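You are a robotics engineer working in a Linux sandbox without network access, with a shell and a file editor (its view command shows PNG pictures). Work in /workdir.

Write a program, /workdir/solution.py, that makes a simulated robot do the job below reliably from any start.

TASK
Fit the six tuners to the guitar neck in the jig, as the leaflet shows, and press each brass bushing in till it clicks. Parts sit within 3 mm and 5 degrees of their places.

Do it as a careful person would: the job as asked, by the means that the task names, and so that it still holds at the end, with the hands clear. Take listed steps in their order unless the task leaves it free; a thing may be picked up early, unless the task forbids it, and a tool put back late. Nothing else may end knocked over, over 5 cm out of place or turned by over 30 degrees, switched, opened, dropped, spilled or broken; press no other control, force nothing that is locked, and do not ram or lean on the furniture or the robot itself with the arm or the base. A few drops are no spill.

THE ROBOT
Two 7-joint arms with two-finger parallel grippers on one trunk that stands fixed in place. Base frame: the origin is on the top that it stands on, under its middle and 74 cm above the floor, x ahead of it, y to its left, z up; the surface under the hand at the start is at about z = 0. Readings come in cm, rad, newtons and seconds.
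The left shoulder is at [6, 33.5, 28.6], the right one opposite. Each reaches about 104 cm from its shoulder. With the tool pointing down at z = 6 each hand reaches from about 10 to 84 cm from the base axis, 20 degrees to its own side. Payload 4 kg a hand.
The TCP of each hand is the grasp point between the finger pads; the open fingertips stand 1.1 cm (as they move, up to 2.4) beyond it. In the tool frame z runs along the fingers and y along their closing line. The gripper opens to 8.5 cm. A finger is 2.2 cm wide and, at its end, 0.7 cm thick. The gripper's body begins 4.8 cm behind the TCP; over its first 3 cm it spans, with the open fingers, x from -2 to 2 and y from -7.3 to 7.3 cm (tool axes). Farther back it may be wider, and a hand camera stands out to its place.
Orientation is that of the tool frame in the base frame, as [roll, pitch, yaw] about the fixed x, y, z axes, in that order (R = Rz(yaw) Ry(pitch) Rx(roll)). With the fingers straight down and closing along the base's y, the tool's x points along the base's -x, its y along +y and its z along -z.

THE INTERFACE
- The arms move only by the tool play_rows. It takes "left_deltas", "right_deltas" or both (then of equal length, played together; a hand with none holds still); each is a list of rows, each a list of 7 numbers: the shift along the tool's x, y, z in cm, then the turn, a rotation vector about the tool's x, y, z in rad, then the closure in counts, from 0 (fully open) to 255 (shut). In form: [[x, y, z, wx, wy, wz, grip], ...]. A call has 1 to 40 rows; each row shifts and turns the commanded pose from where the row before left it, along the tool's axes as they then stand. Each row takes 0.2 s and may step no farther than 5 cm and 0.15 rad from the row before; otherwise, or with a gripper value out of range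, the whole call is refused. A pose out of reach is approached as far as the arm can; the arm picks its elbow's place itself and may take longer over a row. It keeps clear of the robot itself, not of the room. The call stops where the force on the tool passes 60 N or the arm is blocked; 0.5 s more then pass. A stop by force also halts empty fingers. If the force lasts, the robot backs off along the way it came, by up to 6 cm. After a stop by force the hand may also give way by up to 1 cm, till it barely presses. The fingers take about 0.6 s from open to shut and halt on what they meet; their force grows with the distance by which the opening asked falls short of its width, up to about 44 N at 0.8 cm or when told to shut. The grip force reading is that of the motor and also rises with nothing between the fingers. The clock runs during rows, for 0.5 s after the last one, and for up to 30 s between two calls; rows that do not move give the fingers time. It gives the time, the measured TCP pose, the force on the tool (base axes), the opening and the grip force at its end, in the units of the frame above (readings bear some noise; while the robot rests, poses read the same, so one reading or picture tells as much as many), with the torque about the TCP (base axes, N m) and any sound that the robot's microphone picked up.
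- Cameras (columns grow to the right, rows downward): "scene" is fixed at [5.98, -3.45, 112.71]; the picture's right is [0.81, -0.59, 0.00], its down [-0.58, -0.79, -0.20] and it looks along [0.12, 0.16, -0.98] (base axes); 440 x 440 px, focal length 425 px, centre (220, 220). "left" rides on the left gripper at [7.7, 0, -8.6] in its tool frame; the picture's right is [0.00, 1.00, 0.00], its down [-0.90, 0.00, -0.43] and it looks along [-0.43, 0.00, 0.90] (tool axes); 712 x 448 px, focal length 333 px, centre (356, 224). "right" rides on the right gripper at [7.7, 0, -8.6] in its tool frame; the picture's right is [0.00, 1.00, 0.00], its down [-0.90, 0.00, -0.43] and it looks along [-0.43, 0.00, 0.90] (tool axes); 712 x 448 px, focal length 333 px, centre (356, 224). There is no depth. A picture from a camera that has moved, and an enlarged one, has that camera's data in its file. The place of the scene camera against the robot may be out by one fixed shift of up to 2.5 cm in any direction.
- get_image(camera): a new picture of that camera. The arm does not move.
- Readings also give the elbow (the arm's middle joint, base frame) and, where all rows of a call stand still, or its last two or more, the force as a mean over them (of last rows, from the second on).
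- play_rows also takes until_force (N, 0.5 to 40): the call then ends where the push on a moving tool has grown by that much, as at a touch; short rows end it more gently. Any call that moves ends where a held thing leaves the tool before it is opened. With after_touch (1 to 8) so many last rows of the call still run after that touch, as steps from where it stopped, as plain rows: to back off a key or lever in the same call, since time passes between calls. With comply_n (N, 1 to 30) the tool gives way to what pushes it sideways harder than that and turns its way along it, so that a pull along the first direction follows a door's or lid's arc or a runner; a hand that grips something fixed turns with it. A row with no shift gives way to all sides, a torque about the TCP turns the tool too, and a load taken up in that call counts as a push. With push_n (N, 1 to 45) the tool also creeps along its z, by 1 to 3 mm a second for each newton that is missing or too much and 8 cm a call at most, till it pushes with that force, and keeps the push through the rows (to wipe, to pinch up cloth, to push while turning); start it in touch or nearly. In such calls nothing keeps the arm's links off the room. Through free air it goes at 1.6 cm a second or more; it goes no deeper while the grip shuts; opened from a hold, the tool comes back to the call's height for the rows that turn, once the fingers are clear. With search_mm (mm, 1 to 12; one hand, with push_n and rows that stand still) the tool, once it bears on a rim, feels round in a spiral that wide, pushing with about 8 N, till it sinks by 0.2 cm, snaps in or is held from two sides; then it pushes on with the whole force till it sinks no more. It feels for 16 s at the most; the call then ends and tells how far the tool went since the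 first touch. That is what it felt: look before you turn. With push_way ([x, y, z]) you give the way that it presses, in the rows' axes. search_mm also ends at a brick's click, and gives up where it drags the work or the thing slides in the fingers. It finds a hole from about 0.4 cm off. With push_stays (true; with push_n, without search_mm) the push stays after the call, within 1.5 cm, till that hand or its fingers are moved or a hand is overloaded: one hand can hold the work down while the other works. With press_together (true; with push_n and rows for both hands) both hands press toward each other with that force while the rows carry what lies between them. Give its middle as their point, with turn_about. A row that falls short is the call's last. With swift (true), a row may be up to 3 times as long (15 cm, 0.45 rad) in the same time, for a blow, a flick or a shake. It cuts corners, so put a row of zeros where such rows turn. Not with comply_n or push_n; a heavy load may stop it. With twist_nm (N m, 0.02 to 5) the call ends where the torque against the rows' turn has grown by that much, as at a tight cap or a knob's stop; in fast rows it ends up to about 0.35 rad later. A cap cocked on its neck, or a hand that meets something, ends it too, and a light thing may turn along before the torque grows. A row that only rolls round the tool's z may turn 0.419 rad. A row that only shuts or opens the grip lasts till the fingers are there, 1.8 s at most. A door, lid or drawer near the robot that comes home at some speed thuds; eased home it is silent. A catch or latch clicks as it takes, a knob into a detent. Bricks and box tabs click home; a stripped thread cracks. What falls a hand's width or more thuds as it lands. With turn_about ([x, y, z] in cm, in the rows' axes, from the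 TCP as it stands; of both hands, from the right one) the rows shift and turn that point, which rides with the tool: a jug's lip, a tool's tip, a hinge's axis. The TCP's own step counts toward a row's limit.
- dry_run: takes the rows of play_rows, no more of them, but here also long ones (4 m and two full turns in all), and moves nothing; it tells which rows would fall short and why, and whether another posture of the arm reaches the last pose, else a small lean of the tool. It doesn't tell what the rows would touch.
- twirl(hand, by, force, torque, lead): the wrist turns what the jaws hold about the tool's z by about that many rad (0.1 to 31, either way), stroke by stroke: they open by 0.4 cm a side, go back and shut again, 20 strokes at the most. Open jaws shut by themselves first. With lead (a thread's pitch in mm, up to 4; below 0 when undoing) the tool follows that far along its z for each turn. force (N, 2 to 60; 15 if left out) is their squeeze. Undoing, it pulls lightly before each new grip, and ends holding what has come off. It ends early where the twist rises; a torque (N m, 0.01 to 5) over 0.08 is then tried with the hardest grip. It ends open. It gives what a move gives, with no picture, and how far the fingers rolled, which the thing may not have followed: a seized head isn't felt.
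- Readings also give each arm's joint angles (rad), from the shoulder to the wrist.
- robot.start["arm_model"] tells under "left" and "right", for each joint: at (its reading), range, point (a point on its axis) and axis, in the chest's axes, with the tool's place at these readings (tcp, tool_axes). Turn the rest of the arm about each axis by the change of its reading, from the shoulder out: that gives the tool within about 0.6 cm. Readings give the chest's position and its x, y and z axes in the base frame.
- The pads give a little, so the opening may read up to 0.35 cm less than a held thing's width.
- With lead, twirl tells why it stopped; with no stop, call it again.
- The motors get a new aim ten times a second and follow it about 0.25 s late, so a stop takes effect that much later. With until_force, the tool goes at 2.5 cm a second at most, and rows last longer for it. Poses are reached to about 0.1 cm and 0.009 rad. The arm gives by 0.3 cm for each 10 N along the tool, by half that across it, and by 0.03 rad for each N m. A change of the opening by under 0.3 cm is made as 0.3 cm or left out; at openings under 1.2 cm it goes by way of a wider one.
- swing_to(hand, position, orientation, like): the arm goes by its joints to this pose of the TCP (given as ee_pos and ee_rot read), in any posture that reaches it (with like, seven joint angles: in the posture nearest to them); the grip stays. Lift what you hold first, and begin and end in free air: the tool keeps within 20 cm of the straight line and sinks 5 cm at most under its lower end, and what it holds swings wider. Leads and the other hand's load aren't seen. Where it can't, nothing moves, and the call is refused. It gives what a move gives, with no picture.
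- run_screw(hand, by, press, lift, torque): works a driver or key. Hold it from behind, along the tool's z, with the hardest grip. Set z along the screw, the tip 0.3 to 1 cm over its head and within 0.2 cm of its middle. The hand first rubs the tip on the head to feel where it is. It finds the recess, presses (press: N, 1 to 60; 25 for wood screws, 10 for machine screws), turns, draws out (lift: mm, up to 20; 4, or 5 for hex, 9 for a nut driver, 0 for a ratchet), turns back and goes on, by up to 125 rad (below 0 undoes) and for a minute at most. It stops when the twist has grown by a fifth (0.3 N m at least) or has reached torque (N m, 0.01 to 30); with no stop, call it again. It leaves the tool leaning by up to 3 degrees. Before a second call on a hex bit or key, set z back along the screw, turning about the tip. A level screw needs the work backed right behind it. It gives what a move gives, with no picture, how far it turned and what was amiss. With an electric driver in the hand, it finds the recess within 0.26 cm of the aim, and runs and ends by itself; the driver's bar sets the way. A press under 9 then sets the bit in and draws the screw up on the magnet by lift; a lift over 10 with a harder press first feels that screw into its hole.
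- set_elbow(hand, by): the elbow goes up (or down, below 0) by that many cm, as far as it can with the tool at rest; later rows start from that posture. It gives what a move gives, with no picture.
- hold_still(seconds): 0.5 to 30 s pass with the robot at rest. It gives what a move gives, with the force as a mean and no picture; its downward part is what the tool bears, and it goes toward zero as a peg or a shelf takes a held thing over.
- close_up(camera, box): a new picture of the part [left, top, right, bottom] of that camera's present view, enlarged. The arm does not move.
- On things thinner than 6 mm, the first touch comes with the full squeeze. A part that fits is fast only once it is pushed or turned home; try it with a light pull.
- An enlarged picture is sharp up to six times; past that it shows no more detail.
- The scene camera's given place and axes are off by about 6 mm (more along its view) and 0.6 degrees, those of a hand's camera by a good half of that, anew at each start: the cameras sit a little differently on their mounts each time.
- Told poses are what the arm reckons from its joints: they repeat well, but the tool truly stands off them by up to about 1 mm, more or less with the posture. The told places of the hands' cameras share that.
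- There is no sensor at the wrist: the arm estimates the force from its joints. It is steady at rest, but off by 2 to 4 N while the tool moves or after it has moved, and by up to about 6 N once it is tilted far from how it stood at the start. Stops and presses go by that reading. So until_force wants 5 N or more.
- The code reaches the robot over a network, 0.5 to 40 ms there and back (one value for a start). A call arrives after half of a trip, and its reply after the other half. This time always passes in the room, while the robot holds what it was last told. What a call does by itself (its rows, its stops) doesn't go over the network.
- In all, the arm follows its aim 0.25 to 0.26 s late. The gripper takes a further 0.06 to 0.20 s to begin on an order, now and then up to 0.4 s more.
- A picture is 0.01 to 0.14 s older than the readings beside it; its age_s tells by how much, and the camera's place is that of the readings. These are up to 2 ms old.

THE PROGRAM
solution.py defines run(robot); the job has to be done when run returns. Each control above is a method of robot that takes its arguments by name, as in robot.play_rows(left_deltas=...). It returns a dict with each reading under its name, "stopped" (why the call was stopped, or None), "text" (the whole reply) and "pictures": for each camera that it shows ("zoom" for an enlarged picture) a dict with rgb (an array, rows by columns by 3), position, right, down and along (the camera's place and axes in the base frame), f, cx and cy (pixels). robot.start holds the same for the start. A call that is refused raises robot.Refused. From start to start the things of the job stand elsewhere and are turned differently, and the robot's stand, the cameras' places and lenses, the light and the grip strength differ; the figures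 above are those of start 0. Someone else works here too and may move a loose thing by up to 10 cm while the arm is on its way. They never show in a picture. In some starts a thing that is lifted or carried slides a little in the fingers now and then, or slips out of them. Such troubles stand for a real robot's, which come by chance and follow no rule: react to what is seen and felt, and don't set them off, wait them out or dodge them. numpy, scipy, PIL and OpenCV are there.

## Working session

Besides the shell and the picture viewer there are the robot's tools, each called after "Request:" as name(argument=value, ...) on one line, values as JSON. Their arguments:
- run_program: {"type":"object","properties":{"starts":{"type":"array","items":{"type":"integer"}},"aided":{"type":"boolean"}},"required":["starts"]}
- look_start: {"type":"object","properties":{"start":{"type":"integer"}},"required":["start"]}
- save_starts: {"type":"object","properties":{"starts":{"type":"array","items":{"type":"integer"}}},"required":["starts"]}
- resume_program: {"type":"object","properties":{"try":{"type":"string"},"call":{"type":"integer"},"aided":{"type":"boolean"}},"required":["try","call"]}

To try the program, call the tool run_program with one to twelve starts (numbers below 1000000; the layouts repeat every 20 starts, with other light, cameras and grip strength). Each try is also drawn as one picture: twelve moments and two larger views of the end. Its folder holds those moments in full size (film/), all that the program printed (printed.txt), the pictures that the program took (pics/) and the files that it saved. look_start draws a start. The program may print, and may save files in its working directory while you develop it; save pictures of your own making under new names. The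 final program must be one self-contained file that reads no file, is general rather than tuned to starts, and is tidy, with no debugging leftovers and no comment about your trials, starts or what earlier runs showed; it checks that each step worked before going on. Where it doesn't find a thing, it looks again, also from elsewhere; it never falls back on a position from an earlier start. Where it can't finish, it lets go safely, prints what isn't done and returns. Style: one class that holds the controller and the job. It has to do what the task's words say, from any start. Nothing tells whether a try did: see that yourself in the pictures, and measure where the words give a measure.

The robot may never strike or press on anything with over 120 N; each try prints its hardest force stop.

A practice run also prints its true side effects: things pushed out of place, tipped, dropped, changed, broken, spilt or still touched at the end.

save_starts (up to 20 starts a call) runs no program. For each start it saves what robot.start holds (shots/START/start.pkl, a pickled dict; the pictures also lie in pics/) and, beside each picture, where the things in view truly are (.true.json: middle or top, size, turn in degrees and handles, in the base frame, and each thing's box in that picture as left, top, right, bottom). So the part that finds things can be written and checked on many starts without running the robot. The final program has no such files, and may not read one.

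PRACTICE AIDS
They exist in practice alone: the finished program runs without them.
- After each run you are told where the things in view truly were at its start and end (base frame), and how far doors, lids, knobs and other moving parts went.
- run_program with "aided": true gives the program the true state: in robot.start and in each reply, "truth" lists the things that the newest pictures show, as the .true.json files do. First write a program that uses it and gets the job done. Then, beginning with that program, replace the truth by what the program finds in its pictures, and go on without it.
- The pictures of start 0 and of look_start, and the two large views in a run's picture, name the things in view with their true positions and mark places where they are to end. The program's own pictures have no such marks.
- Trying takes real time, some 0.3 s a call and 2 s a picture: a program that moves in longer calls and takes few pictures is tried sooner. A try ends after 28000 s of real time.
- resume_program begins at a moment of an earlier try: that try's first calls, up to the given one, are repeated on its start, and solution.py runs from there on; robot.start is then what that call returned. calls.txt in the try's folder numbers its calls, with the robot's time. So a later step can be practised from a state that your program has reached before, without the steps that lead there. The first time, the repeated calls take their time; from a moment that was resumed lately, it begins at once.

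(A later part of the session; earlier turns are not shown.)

```bash
mkdir -p /workdir/dev; cd /workdir; cat > dev/base.py <<'E'
import numpy as np, pickle, os, time
from scipy.spatial.transform import Rotation as Rot
def down(yaw, lean=0.0):
    """tool pointing down; yaw=0 -> camera toward the base (tool x = -X)."""
    return Rot.from_euler('z',yaw).as_matrix() @ np.diag([-1.,1,-1]) @ Rot.from_euler('y',lean).as_matrix()
class B:
    def __init__(s,robot):
        s.r=robot; s.last=robot.start; s.g={'left':0,'right':0}; s.n=0
    def pose(s,h):
        return np.array(s.last[h+'_ee_pos'],float), Rot.from_euler('xyz',s.last[h+'_ee_rot']).as_matrix()
    def rows(s,h,p,R,step=4.5,astep=.14,g=None):
        p0,R0=s.pose(h)
        rv=Rot.from_matrix(R0.T@R).as_rotvec()
        n=int(max(1,np.ceil(np.linalg.norm(p-p0)/step),np.ceil(np.linalg.norm(rv)/astep)))
        out=[];Rc=R0
        for i in range(n):
            out.append([*(Rc.T@(p-p0)/n),*(rv/n),s.g[h] if g is None else g]); Rc=Rc@Rot.from_rotvec(rv/n).as_matrix()
        return [[float(x) for x in r] for r in out]
    def move(s,h,p,R,g=None,step=4.5,**k):
        if g is not None: s.g[h]=g
        rows=s.rows(h,np.array(p,float),R,step)
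        for i in range(0,len(rows),40):
            s.last=s.r.play_rows(**{h+'_deltas':rows[i:i+40]},**k)
            if s.last['stopped']: print('stopped',s.last['stopped']);break
        return s.last
    def save(s,name,pic):
        from PIL import Image
        Image.fromarray(pic['rgb']).save(name+'.png'); pickle.dump((pic,{k:v for k,v in s.last.items() if k!='pictures'}),open(name+'.pkl','wb'))
E
cat > solution.py <<'E'
import sys,os,time
sys.path.insert(0,'/workdir/dev')
from base import *
def run(robot):
    print(os.getcwd(), dir(robot))
    b=B(robot)
    t=time.time()
    r=b.move('right',[37,0,30],down(0,-0.5)); print(r['text'], list(r['pictures']),time.time()-t)
    t=time.time()
    r=robot.get_image(camera='right'); print(r['text'], list(r['pictures']),time.time()-t); print(r.keys())
    r=b.move('right',[37,0,30],down(0,0.5)); print(r['text'])
    r=robot.get_image(camera='right')
    t=time.time()
    r=robot.close_up(camera='right',box=[250,100,450,300]);print(r['text'],time.time()-t); print({k:(v if k!='rgb' else v.shape) for k,v in r['pictures']['zoom'].items()})
    r=robot.close_up(camera='scene',box=[200,120,300,220]);print(r['text']); print({k:(v if k!='rgb' else v.shape) for k,v in r['pictures']['zoom'].items()})
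E
```

```text
(no output)
```

Request:
run_program(starts=[0], aided=true)

```text
start 0: the program ran to its end; ended at 4 s after 6 calls; force stops 0; side effects: none; picture: runs/003_start0/film.png
truly, at the start (base frame, cm): fretted guitar neck middle [44.2, -10.2, 1.4], turned -92.0 degrees; tuner middle [47.7, 37.3, 1.9], turned -159.0 degrees; tuner middle [26.2, 37.3, 1.9], turned 131.0 degrees; tuner middle [38.1, 39.3, 1.9], turned 45.0 degrees; tuner middle [58.3, 26.9, 1.9], turned -90.0 degrees; tuner middle [38.9, 31.6, 1.9], turned 60.0 degrees; tuner middle [42.8, 51.0, 1.9], turned 9.0 degrees; brass bushing middle [53.4, 22.9, 0.6], turned 84.0 degrees; brass bushing middle [26.1, -20.3, 0.6], turned 69.0 degrees; brass bushing middle [26.0, -12.1, 0.7], turned 88.0 degrees; fret wire carton middle [65.2, 60.0, 4.2], turned -88.0 degrees; nut blanks carton middle [65.2, 42.0, 4.2], turned -93.0 degrees; leaflet middle [66.2, -0.3, 13.3], turned -91.0 degrees
truly, at the end (base frame, cm): fretted guitar neck middle [44.2, -10.2, 1.4], turned -92.0 degrees; tuner middle [47.7, 37.3, 1.9], turned -159.0 degrees; tuner middle [26.2, 37.3, 1.9], turned 131.0 degrees; tuner middle [38.1, 39.3, 1.9], turned 45.0 degrees; tuner middle [58.3, 26.9, 1.9], turned -90.0 degrees; tuner middle [38.9, 31.6, 1.9], turned 60.0 degrees; tuner middle [42.8, 51.0, 1.9], turned 9.0 degrees; brass bushing middle [53.4, 22.9, 0.6], turned 84.0 degrees; brass bushing middle [22.3, -19.9, 0.6], turned 104.0 degrees; brass bushing middle [18.8, -13.4, 0.6], turned -64.0 degrees; brass bushing middle [26.1, -20.3, 0.6], turned 69.0 degrees; brass bushing middle [26.0, -12.1, 0.7], turned 88.0 degrees; brass bushing middle [14.2, 1.5, 0.6], turned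 -88.0 degrees; fret wire carton middle [65.2, 60.0, 4.2], turned -88.0 degrees; nut blanks carton middle [65.2, 42.0, 4.2], turned -93.0 degrees; leaflet middle [66.2, -0.3, 13.3], turned -91.0 degrees
it__', '__init_subclass__', '__le__', '__lt__', '__module__', '__ne__', '__new__', '__reduce__', '__reduce_ex__', '__repr__', '__setattr__', '__sizeof__', '__static_attributes__', '__str__', '__subclasshook__', '__weakref__', '_answer', '_n', 'start']
t: 1.4
left_ee_pos: [53.75, 52.71, 25.42]
left_ee_rot: [-3.14, 0.0, -3.14]
left_contact_force: [0.0, 0.0, 0.0]
left_torque: [0.01, 0.0, 0.0]
left_opening: 8.52
left_finger_force: 0.0
left_joint angles: [0.037, 0.607, 0.773, 1.328, -0.419, 1.372, -2.417]
left_elbow: [30.39, 32.81, 62.9]
right_ee_pos: [37.06, 0.03, 29.98]
right_ee_rot: [3.136, 0.497, 3.137]
right_contact_force: [-0.3, -1.1, -1.1]
right_torque: [0.25, -0.17, 0.35]
right_opening: 8.52
right_finger_force: 0.0
right_joint angles: [0.979, 0.197, -0.157, 1.791, 0.574, 1.004, 1.731]
right_elbow: [11.03, -26.49, 69.91]
right joints allow a turn about the tool's z of: [4.887, -1.396]
chest position: [-0.01, 0.01, 28.58]
chest axes: [[1.0, 0.0, 0.0], [0.0, 1.0, 0.0], [0.0, 0.0, 1.0]] [] 0.66440749168396
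taken ['right'] 0.46333956718444824
dict_keys(['stopped', 'text', 'taken', 'truth', 'pictures'])
t: 3.5
left_ee_pos: [53.75, 52.71, 25.44]
left_ee_rot: [-3.14, 0.0, -3.14]
left_contact_force: [0.0, 0.0, 0.1]
left_torque: [0.0, 0.0, 0.0]
left_opening: 8.52
left_finger_force: 0.2
left_joint angles: [0.038, 0.606, 0.773, 1.33, -0.419, 1.372, -2.417]
left_elbow: [30.3, 32.8, 62.89]
right_ee_pos: [36.9, 0.03, 30.08]
right_ee_rot: [3.141, -0.499, -3.135]
right_contact_force: [-0.6, -0.3, 0.0]
right_torque: [-0.06, -0.19, -0.04]
right_opening: 8.52
right_finger_force: 0.0
right_joint angles: [0.508, 0.665, -0.243, 1.07, -0.178, 1.801, 2.412]
right_elbow: [28.81, -20.91, 61.8]
right joints allow a turn about the tool's z of: [5.934, -1.396]
chest position: [-0.01, 0.01, 28.58]
chest axes: [[1.0, 0.0, 0.0], [0.0, 1.0, 0.0], [0.0, 0.0, 1.0]]
2.24 times; it has an f, cx and cy of its own 0.3837425708770752
{'position': array([ 3.429e+01, -1.000e-02,  4.139e+01]), 'right': array([-0.0069,  1.    , -0.0016]), 'down': array([ 0.9984,  0.0068, -0.0559]), 'along': array([-0.0559, -0.002 , -0.9985]), 'f': 746.3, 'cx': 369.4, 'cy': 277.8, 'age_s': 0.056, 'rgb': (448, 712, 3)}
4.40 times; it has an f, cx and cy of its own
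{'position': array([  5.98,  -3.45, 112.71]), 'right': array([ 0.807 , -0.5906,  0.    ]), 'down': array([-0.5788, -0.791 , -0.1983]), 'along': array([ 0.1171,  0.16  , -0.9801]), 'f': 1868.2, 'cx': 88.0, 'cy': 440.0, 'age_s': 0.022, 'rgb': (440, 440, 3)}
```

```bash
cd /workdir; ls -R runs/003_start0; head -c 600 runs/003_start0/printed.txt; cat runs/003_start0/calls.txt
```

```text
runs/003_start0:
calls.txt
film
film.png
pics
printed.txt
solution.py

runs/003_start0/film:
00_0s.png
01_0s.png
02_0s.png
03_0s.png
04_0s.png
05_0s.png
06_4s.png
07_4s.png
08_4s.png
09_4s.png
10_4s.png
11_4s.png

runs/003_start0/pics:
000_left.json
000_left.png
000_right.json
000_right.png
000_scene.json
000_scene.png
002_right.json
002_right.png
004_right.json
004_right.png
005_zoom.json
005_zoom.png
006_zoom.json
006_zoom.png
/workdir/runs/003_start0 ['Refused', '__class__', '__copy__', '__deepcopy__', '__delattr__', '__dict__', '__dir__', '__doc__', '__eq__', '__firstlineno__', '__format__', '__ge__', '__getattr__', '__getattribute__', '__getstate__', '__gt__', '__hash__', '__init__', '__init_subclass__', '__le__', '__lt__', '__module__', '__ne__', '__new__', '__reduce__', '__reduce_ex__', '__repr__', '__setattr__', '__sizeof__', '__static_attributes__', '__str__', '__subclasshook__', '__weakref__', '_answer', '_n', 'start']
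t: 1.4
left_ee_pos: [53.75, 52.71, 25.42]
left_ee_rot: [-3.14, 0.0, -3.14]
left_contact_fo1 1.4 s play_rows
2 1.4 s get_image
3 3.5 s play_rows
4 3.6 s get_image
5 3.6 s close_up
6 3.7 s close_up
```

View /workdir/runs/003_start0/film.png

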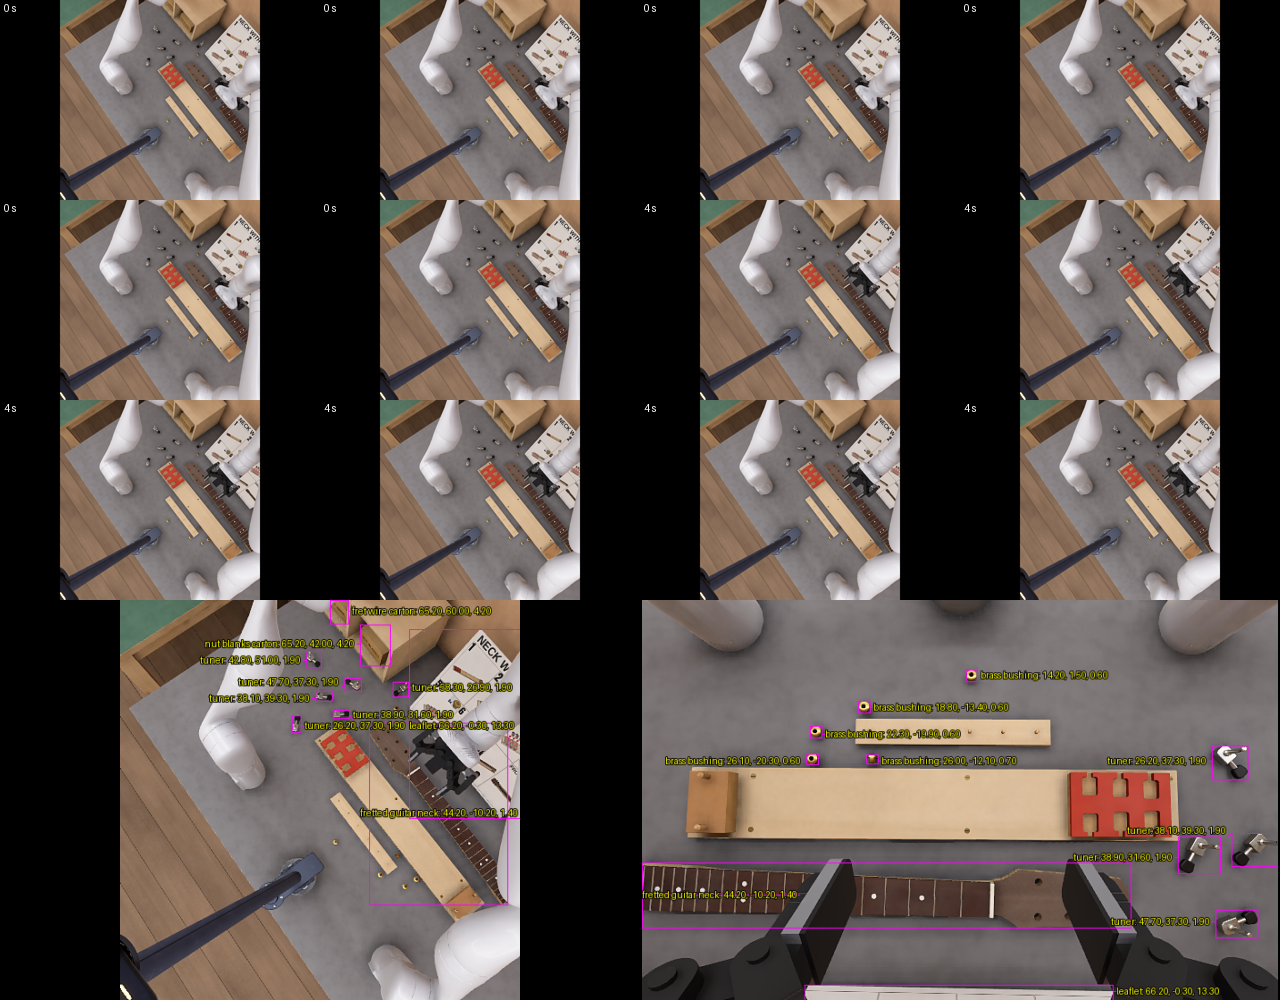

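```bash
cd /workdir; cat > solution.py <<'E'
import sys,os,time
sys.path.insert(0,'/workdir/dev')
from base import *
def proj(p,X):
    d=np.array(X)-p['position']; z=d@p['along']; return p['cx']+p['f']*(d@p['right'])/z,p['cy']+p['f']*(d@p['down'])/z
def run(robot):
    b=B(robot)
    b.move('right',[33,0,24],down(0,-0.3))
    r=robot.get_image(camera='right'); b.save('leaf',r['pictures']['right'])
    r=robot.close_up(camera='right',box=[190,20,530,234]); b.save('leafz',r['pictures']['zoom'])
    p=r['pictures']['zoom']
    for i,(y,z) in enumerate([(y,z) for z in (17,6) for y in (15,5,-5,-15)]):
        r=robot.get_image(camera='right')
        x=57+z*0.7
        u,v=proj(r['pictures']['right'],[x,y,z])
        print(u,v)
        r=robot.close_up(camera='right',box=[u-80,v-50,u+80,v+50]); b.save(f'leaf{i}',r['pictures']['zoom'])
E
```

```text
(no output)
```

Request:
run_program(starts=[0])

```text
start 0: the program crashed; ended at 2 s after 5 calls; force stops 0; side effects: none; picture: runs/004_start0/film.png
truly, at the start (base frame, cm): fretted guitar neck middle [44.2, -10.2, 1.4], turned -92.0 degrees; tuner middle [47.7, 37.3, 1.9], turned -159.0 degrees; tuner middle [26.2, 37.3, 1.9], turned 131.0 degrees; tuner middle [38.1, 39.3, 1.9], turned 45.0 degrees; tuner middle [58.3, 26.9, 1.9], turned -90.0 degrees; tuner middle [38.9, 31.6, 1.9], turned 60.0 degrees; tuner middle [42.8, 51.0, 1.9], turned 9.0 degrees; brass bushing middle [53.4, 22.9, 0.6], turned 84.0 degrees; brass bushing middle [26.1, -20.3, 0.6], turned 69.0 degrees; brass bushing middle [26.0, -12.1, 0.7], turned 88.0 degrees; fret wire carton middle [65.2, 60.0, 4.2], turned -88.0 degrees; nut blanks carton middle [65.2, 42.0, 4.2], turned -93.0 degrees; leaflet middle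 [66.2, -0.3, 13.3], turned -91.0 degrees
truly, at the end (base frame, cm): fretted guitar neck middle [44.2, -10.2, 1.4], turned -92.0 degrees; tuner middle [47.7, 37.3, 1.9], turned -159.0 degrees; tuner middle [26.2, 37.3, 1.9], turned 131.0 degrees; tuner middle [38.1, 39.3, 1.9], turned 45.0 degrees; tuner middle [58.3, 26.9, 1.9], turned -90.0 degrees; tuner middle [38.9, 31.6, 1.9], turned 60.0 degrees; tuner middle [42.8, 51.0, 1.9], turned 9.0 degrees; brass bushing middle [53.4, 22.9, 0.6], turned 84.0 degrees; fret wire carton middle [65.2, 60.0, 4.2], turned -88.0 degrees; nut blanks carton middle [65.2, 42.0, 4.2], turned -93.0 degrees; leaflet middle [66.2, -0.3, 13.3], turned -91.0 degrees
479.3972745903118 428.93771966880445
Traceback (most recent call last):
  File "solution.py", line 17, in run
    r=robot.close_up(camera='right',box=[u-80,v-50,u+80,v+50]); b.save(f'leaf{i}',r['pictures']['zoom'])
Refused: 478.93771966880445 is not a number from 0 to 448
```

View /workdir/runs/004_start0/leaf.png

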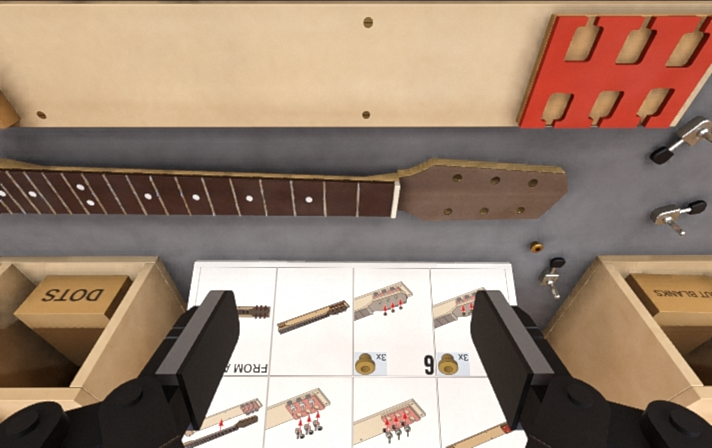

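```bash
cd /workdir; cat >> dev/base.py <<'E'
def proj(p,X):
    d=np.array(X,float)-p['position']; z=d@p['along']; return np.stack([p['cx']+p['f']*(d@p['right'])/z,p['cy']+p['f']*(d@p['down'])/z],-1)
def clipbox(u,v,w,h,W=712,H=448):
    l=min(max(u-w/2,0),W-w); t=min(max(v-h/2,0),H-h); return [float(l),float(t),float(l+w),float(t+h)]
E
cat > solution.py <<'E'
import sys,os,time
sys.path.insert(0,'/workdir/dev')
from base import *
def run(robot):
    b=B(robot)
    b.move('right',[42,0,26],down(0,-0.75))
    r=robot.get_image(camera='right'); b.save('leaf',r['pictures']['right']); p=r['pictures']['right']
    for i,(y,z) in enumerate([(y,z) for z in (17,6) for y in (15,5,-5,-15)]):
        x=57+z*0.7
        u,v=proj(p,[x,y,z])
        r=robot.close_up(camera='right',box=clipbox(u,v,170,107)); b.save(f'leaf{i}',r['pictures']['zoom'])
E
```

```text
(no output)
```

Request:
run_program(starts=[0])

```text
start 0: the program ran to its end; ended at 4 s after 10 calls; force stops 0; side effects: none; picture: runs/005_start0/film.png
truly, at the start (base frame, cm): fretted guitar neck middle [44.2, -10.2, 1.4], turned -92.0 degrees; tuner middle [47.7, 37.3, 1.9], turned -159.0 degrees; tuner middle [26.2, 37.3, 1.9], turned 131.0 degrees; tuner middle [38.1, 39.3, 1.9], turned 45.0 degrees; tuner middle [58.3, 26.9, 1.9], turned -90.0 degrees; tuner middle [38.9, 31.6, 1.9], turned 60.0 degrees; tuner middle [42.8, 51.0, 1.9], turned 9.0 degrees; brass bushing middle [53.4, 22.9, 0.6], turned 84.0 degrees; brass bushing middle [26.1, -20.3, 0.6], turned 69.0 degrees; brass bushing middle [26.0, -12.1, 0.7], turned 88.0 degrees; fret wire carton middle [65.2, 60.0, 4.2], turned -88.0 degrees; nut blanks carton middle [65.2, 42.0, 4.2], turned -93.0 degrees; leaflet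 middle [66.2, -0.3, 13.3], turned -91.0 degrees
truly, at the end (base frame, cm): fretted guitar neck middle [44.2, -10.2, 1.4], turned -92.0 degrees; tuner middle [47.7, 37.3, 1.9], turned -159.0 degrees; tuner middle [26.2, 37.3, 1.9], turned 131.0 degrees; tuner middle [38.1, 39.3, 1.9], turned 45.0 degrees; tuner middle [58.3, 26.9, 1.9], turned -90.0 degrees; tuner middle [38.9, 31.6, 1.9], turned 60.0 degrees; tuner middle [42.8, 51.0, 1.9], turned 9.0 degrees; brass bushing middle [53.4, 22.9, 0.6], turned 84.0 degrees; fret wire carton middle [65.2, 60.0, 4.2], turned -88.0 degrees; nut blanks carton middle [65.2, 42.0, 4.2], turned -93.0 degrees; leaflet middle [66.2, -0.3, 13.3], turned -91.0 degrees
```

```bash
cd /workdir/runs/005_start0; python3 -c "
from PIL import Image
W=Image.new('RGB',(520*4,448*2))
for i in range(8):
    W.paste(Image.open(f'leaf{i}.png').rotate(180).crop((96,0,616,448)),(520*(i%4),448*(i//4)))
W.save('all.png')
"
```

```text
(no output)
```

View /workdir/runs/005_start0/all.png

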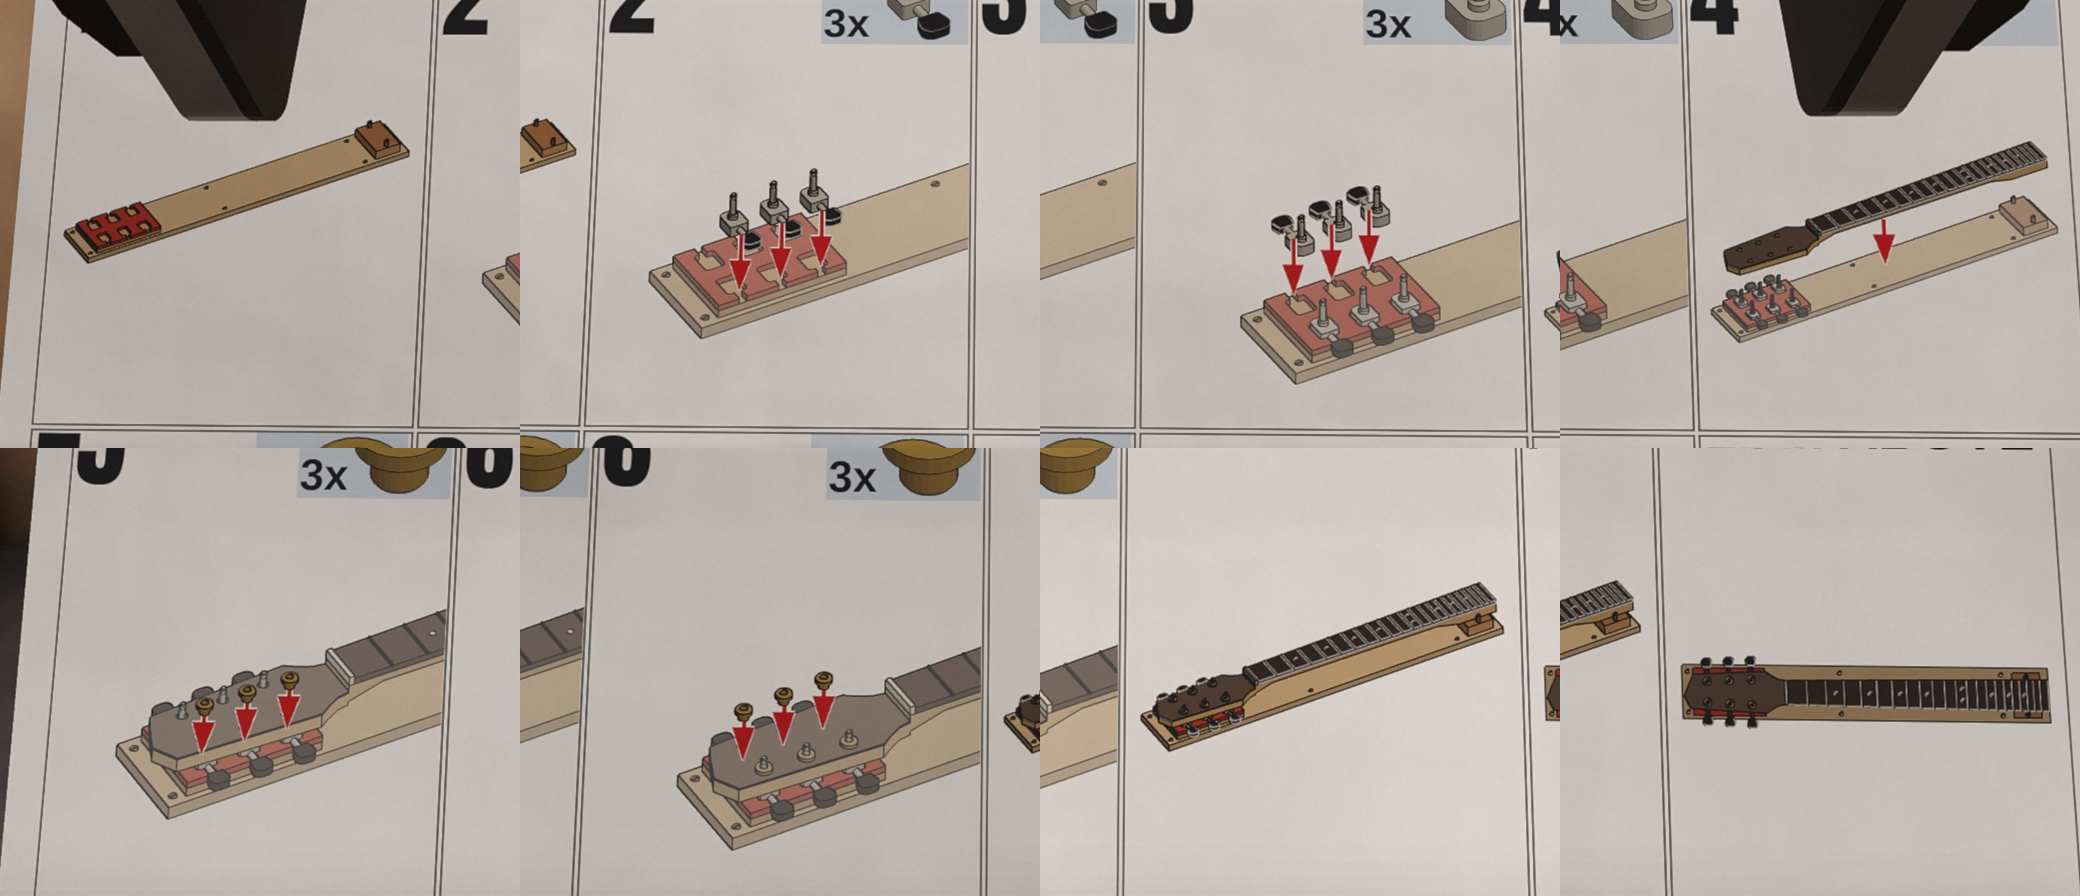

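```bash
cd /workdir; cat >> dev/base.py <<'E'
CAM=np.array([7.7,0,-8.6]); LEAN=0.4445
def campose(target,dist,yaw,tilt=0.0):
    """tool pose so that the camera looks at target from dist, tilted by tilt from the vertical"""
    R=down(yaw,LEAN-tilt); al=R@np.array([-np.sin(LEAN),0,np.cos(LEAN)])
    return np.array(target,float)-al*dist-R@CAM, R
E
cat > solution.py <<'E'
import sys,os,time
sys.path.insert(0,'/workdir/dev')
from base import *
def run(robot):
    b=B(robot)
    def shot(h,name,target,dist,yaw,tilt,w):
        p,R=campose(target,dist,yaw,tilt)
        b.move(h,p,R); b.move(h,p,R); print(name,p.round(1),b.last[h+'_ee_pos'],b.last[h+'_joint angles'])
        r=robot.get_image(camera=h); pic=r['pictures'][h]; b.save(name+'_f',pic)
        u,v=proj(pic,target)
        r=robot.close_up(camera=h,box=clipbox(u,v,w,w*448/712)); b.save(name,r['pictures']['zoom'])
    b.move('right',[35,-30,25],down(0))
    b.move('left',[40,45,25],down(0))
    shot('left','tun0',[42.8,51,1],20,0,0,160)
    shot('left','tun1',[42.8,51,1.5],20,0,0.9,160)
    shot('left','tun2',[42.8,51,1.5],20,1.4,0.9,160)
    shot('left','tun3',[38.9,31.6,1],20,0,0,160)
    shot('left','nest0',[33.5,20,2],20,0,0,300)
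    shot('left','nest1',[33.5,20,2],20,0,0.8,300)
    shot('left','nest2',[33.5,20,2],20,-1.2,0.8,300)
    shot('left','head0',[45,16,2],22,0,0,400)
    shot('left','head1',[45,16,2],22,0,0.9,400)
    shot('left','bush0',[53.4,22.9,.5],22,0,0,119)
    shot('left','bush1',[53.4,22.9,.5],22,0,0.8,119)
    b.move('left',[35,45,25],down(0))
    shot('right','side0',[26,-12.1,.5],18,0,0,119)
    shot('right','side1',[26,-12.1,.5],18,0,0.8,119)
    shot('right','strip0',[22,-3,.5],20,0,0,500)
    shot('right','strip1',[22,-3,.5],20,0,0.8,200)
    shot('right','heel0',[31.5,-34,2],22,0,0,300)
    shot('right','heel1',[31.5,-34,2],22,0,0.9,300)
    shot('right','heel2',[43,-38,2],22,0,1.0,400)
    shot('right','heel3',[43,-38,2],22,1.2,1.0,300)
    shot('right','mid1',[44,-10,2],22,0,1.0,712)
E
```

```text
(no output)
```

Request:
run_program(starts=[0])

```text
start 0: the program ran to its end; ended at 74 s after 83 calls; force stops 0; side effects: none; picture: runs/006_start0/film.png
truly, at the start (base frame, cm): fretted guitar neck middle [44.2, -10.2, 1.4], turned -92.0 degrees; tuner middle [47.7, 37.3, 1.9], turned -159.0 degrees; tuner middle [26.2, 37.3, 1.9], turned 131.0 degrees; tuner middle [38.1, 39.3, 1.9], turned 45.0 degrees; tuner middle [58.3, 26.9, 1.9], turned -90.0 degrees; tuner middle [38.9, 31.6, 1.9], turned 60.0 degrees; tuner middle [42.8, 51.0, 1.9], turned 9.0 degrees; brass bushing middle [53.4, 22.9, 0.6], turned 84.0 degrees; brass bushing middle [26.1, -20.3, 0.6], turned 69.0 degrees; brass bushing middle [26.0, -12.1, 0.7], turned 88.0 degrees; fret wire carton middle [65.2, 60.0, 4.2], turned -88.0 degrees; nut blanks carton middle [65.2, 42.0, 4.2], turned -93.0 degrees; leaflet middle [66.2, -0.3, 13.3], turned -91.0 degrees
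truly, at the end (base frame, cm): fretted guitar neck middle [44.2, -10.2, 1.4], turned -92.0 degrees; tuner middle [47.7, 37.3, 1.9], turned -159.0 degrees; tuner middle [26.2, 37.3, 1.9], turned 131.0 degrees; tuner middle [38.1, 39.3, 1.9], turned 45.0 degrees; tuner middle [58.3, 26.9, 1.9], turned -90.0 degrees; tuner middle [38.9, 31.6, 1.9], turned 60.0 degrees; tuner middle [42.8, 51.0, 1.9], turned 9.0 degrees; brass bushing middle [53.4, 22.9, 0.6], turned 84.0 degrees; brass bushing middle [26.1, -20.3, 0.6], turned 69.0 degrees; dots carton middle [65.2, -36.0, 4.2], turned -90.0 degrees; nut blanks carton middle [65.2, 42.0, 4.2], turned -93.0 degrees; fret wire carton middle [65.2, 60.0, 4.2], turned -88.0 degrees; leaflet middle [66.2, -0.3, 13.3], turned -91.0 degrees
tun0 [46.1 51.   9.9] [46.08, 51.08, 9.87] [0.054, 0.92, 0.731, 1.414, -0.344, 1.377, -2.449]
tun1 [37.8 51.   9.6] [37.88, 50.96, 9.66] [-0.815, 0.396, -0.045, 2.443, -1.681, 0.295, -0.735]
tun2 [42.  46.1  9.6] [41.98, 46.06, 9.55] [0.506, 0.562, 0.677, 2.22, -2.852, -0.36, -1.588]
tun3 [42.2 31.6  9.9] [42.18, 31.64, 9.97] [-0.278, 0.784, -0.496, 1.639, -2.861, -1.26, -0.321]
nest0 [36.8 20.  10.9] [36.81, 20.02, 10.91] [-0.159, 0.77, -0.712, 1.759, -2.85, -1.189, -0.661]
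nest1 [29.4 20.  10.6] [30.29, 20.05, 10.58] [0.171, 0.274, -0.592, 2.532, -2.047, -0.367, -1.761]
nest2 [32.  23.9 10.6] [30.4, 20.04, 10.64] [-0.159, 0.391, -1.016, 2.527, -1.885, -0.534, -1.901]
head0 [48.3 16.  12.9] [48.23, 15.96, 12.88] [-0.171, 1.122, -1.131, 1.246, -2.499, -1.63, -0.878]
head1 [38.5 16.  11.3] [38.44, 16.07, 11.29] [0.119, 0.464, -0.796, 2.416, -1.593, -0.651, -2.224]
bush0 [56.7 22.9 11.4] [56.64, 22.91, 11.47] [-0.178, 1.208, -1.049, 0.929, -2.426, -1.773, -0.609]
bush1 [47.8 22.9 10.4] [47.87, 22.88, 10.43] [-0.339, 0.623, -0.909, 2.183, -1.792, -0.625, -1.569]
side0 [ 29.3 -12.1   7.4] [29.16, -12.06, 7.42] [0.414, 0.66, -0.145, 1.932, -0.173, 0.946, 2.724]
side1 [ 23.3 -12.1   7.7] [23.34, -12.0, 7.61] [0.394, 1.044, -1.489, 2.529, 1.41, 1.442, 0.274]
strip0 [25.3 -3.   9.4] [25.31, -2.98, 9.49] [0.033, 1.456, -1.695, 1.822, 1.011, 1.527, 1.258]
strip1 [17.9 -3.   9.1] [17.84, -3.01, 9.03] [0.675, 1.026, -1.431, 2.276, 1.319, 1.468, 0.278]
heel0 [ 34.8 -34.   12.9] [34.83, -33.93, 12.88] [-0.721, 1.492, -1.854, 1.862, 0.967, 1.972, 1.827]
heel1 [ 25.  -34.   11.3] [28.65, -34.0, 11.93] [-0.925, 1.21, -2.012, 2.529, 1.131, 1.527, 1.464]
heel2 [ 35.6 -38.   10.6] [28.95, -34.14, 11.89] [-1.014, 1.058, -1.89, 2.532, 1.159, 1.325, 1.574]
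heel3 [ 40.3 -44.9  10.6] [37.68, -42.42, 10.93] [-1.15, 1.962, -2.464, 2.208, 1.339, 2.046, 3.061]
mid1 [ 36.6 -10.   10.6] [37.26, -31.85, 10.85] [-1.159, 1.452, -1.943, 2.531, 1.527, 1.321, 2.328]
```

```bash
cd /workdir; cat > dev/sheet.py <<'E'
import sys
from PIL import Image,ImageDraw
def sheet(files,out,cols=2,scale=1.0):
    ims=[Image.open(f).convert('RGB') for f in files]
    w=int(max(i.width for i in ims)*scale);h=int(max(i.height for i in ims)*scale)
    W=Image.new('RGB',(w*cols,h*((len(ims)+cols-1)//cols)))
    for k,i in enumerate(ims):
        if scale!=1: i=i.resize((int(i.width*scale),int(i.height*scale)),Image.LANCZOS)
        ImageDraw.Draw(i).text((3,3),'/'.join(files[k].split('/')[-3:]),fill=(255,255,0))
        W.paste(i,(w*(k%cols),h*(k//cols)))
    W.save(out)
if __name__=='__main__':
    sheet(sys.argv[4:],sys.argv[1],int(sys.argv[2]),float(sys.argv[3]))
E
cd runs/006_start0; cat printed.txt; python3 ../../dev/sheet.py /workdir/pics/a.png 2 1 tun0.png tun1.png tun2.png tun3.png nest0.png nest1.png;  python3 ../../dev/sheet.py /workdir/pics/b.png 2 1 head0.png head1.png bush0.png bush1.png side0.png side1.png; python3 ../../dev/sheet.py /workdir/pics/c.png 2 1 strip1.png heel0.png heel1.png heel2.png heel3.png mid1.png
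```

```text
tun0 [46.1 51.   9.9] [46.08, 51.08, 9.87] [0.054, 0.92, 0.731, 1.414, -0.344, 1.377, -2.449]
tun1 [37.8 51.   9.6] [37.88, 50.96, 9.66] [-0.815, 0.396, -0.045, 2.443, -1.681, 0.295, -0.735]
tun2 [42.  46.1  9.6] [41.98, 46.06, 9.55] [0.506, 0.562, 0.677, 2.22, -2.852, -0.36, -1.588]
tun3 [42.2 31.6  9.9] [42.18, 31.64, 9.97] [-0.278, 0.784, -0.496, 1.639, -2.861, -1.26, -0.321]
nest0 [36.8 20.  10.9] [36.81, 20.02, 10.91] [-0.159, 0.77, -0.712, 1.759, -2.85, -1.189, -0.661]
nest1 [29.4 20.  10.6] [30.29, 20.05, 10.58] [0.171, 0.274, -0.592, 2.532, -2.047, -0.367, -1.761]
nest2 [32.  23.9 10.6] [30.4, 20.04, 10.64] [-0.159, 0.391, -1.016, 2.527, -1.885, -0.534, -1.901]
head0 [48.3 16.  12.9] [48.23, 15.96, 12.88] [-0.171, 1.122, -1.131, 1.246, -2.499, -1.63, -0.878]
head1 [38.5 16.  11.3] [38.44, 16.07, 11.29] [0.119, 0.464, -0.796, 2.416, -1.593, -0.651, -2.224]
bush0 [56.7 22.9 11.4] [56.64, 22.91, 11.47] [-0.178, 1.208, -1.049, 0.929, -2.426, -1.773, -0.609]
bush1 [47.8 22.9 10.4] [47.87, 22.88, 10.43] [-0.339, 0.623, -0.909, 2.183, -1.792, -0.625, -1.569]
side0 [ 29.3 -12.1   7.4] [29.16, -12.06, 7.42] [0.414, 0.66, -0.145, 1.932, -0.173, 0.946, 2.724]
side1 [ 23.3 -12.1   7.7] [23.34, -12.0, 7.61] [0.394, 1.044, -1.489, 2.529, 1.41, 1.442, 0.274]
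strip0 [25.3 -3.   9.4] [25.31, -2.98, 9.49] [0.033, 1.456, -1.695, 1.822, 1.011, 1.527, 1.258]
strip1 [17.9 -3.   9.1] [17.84, -3.01, 9.03] [0.675, 1.026, -1.431, 2.276, 1.319, 1.468, 0.278]
heel0 [ 34.8 -34.   12.9] [34.83, -33.93, 12.88] [-0.721, 1.492, -1.854, 1.862, 0.967, 1.972, 1.827]
heel1 [ 25.  -34.   11.3] [28.65, -34.0, 11.93] [-0.925, 1.21, -2.012, 2.529, 1.131, 1.527, 1.464]
heel2 [ 35.6 -38.   10.6] [28.95, -34.14, 11.89] [-1.014, 1.058, -1.89, 2.532, 1.159, 1.325, 1.574]
heel3 [ 40.3 -44.9  10.6] [37.68, -42.42, 10.93] [-1.15, 1.962, -2.464, 2.208, 1.339, 2.046, 3.061]
mid1 [ 36.6 -10.   10.6] [37.26, -31.85, 10.85] [-1.159, 1.452, -1.943, 2.531, 1.527, 1.321, 2.328]
```

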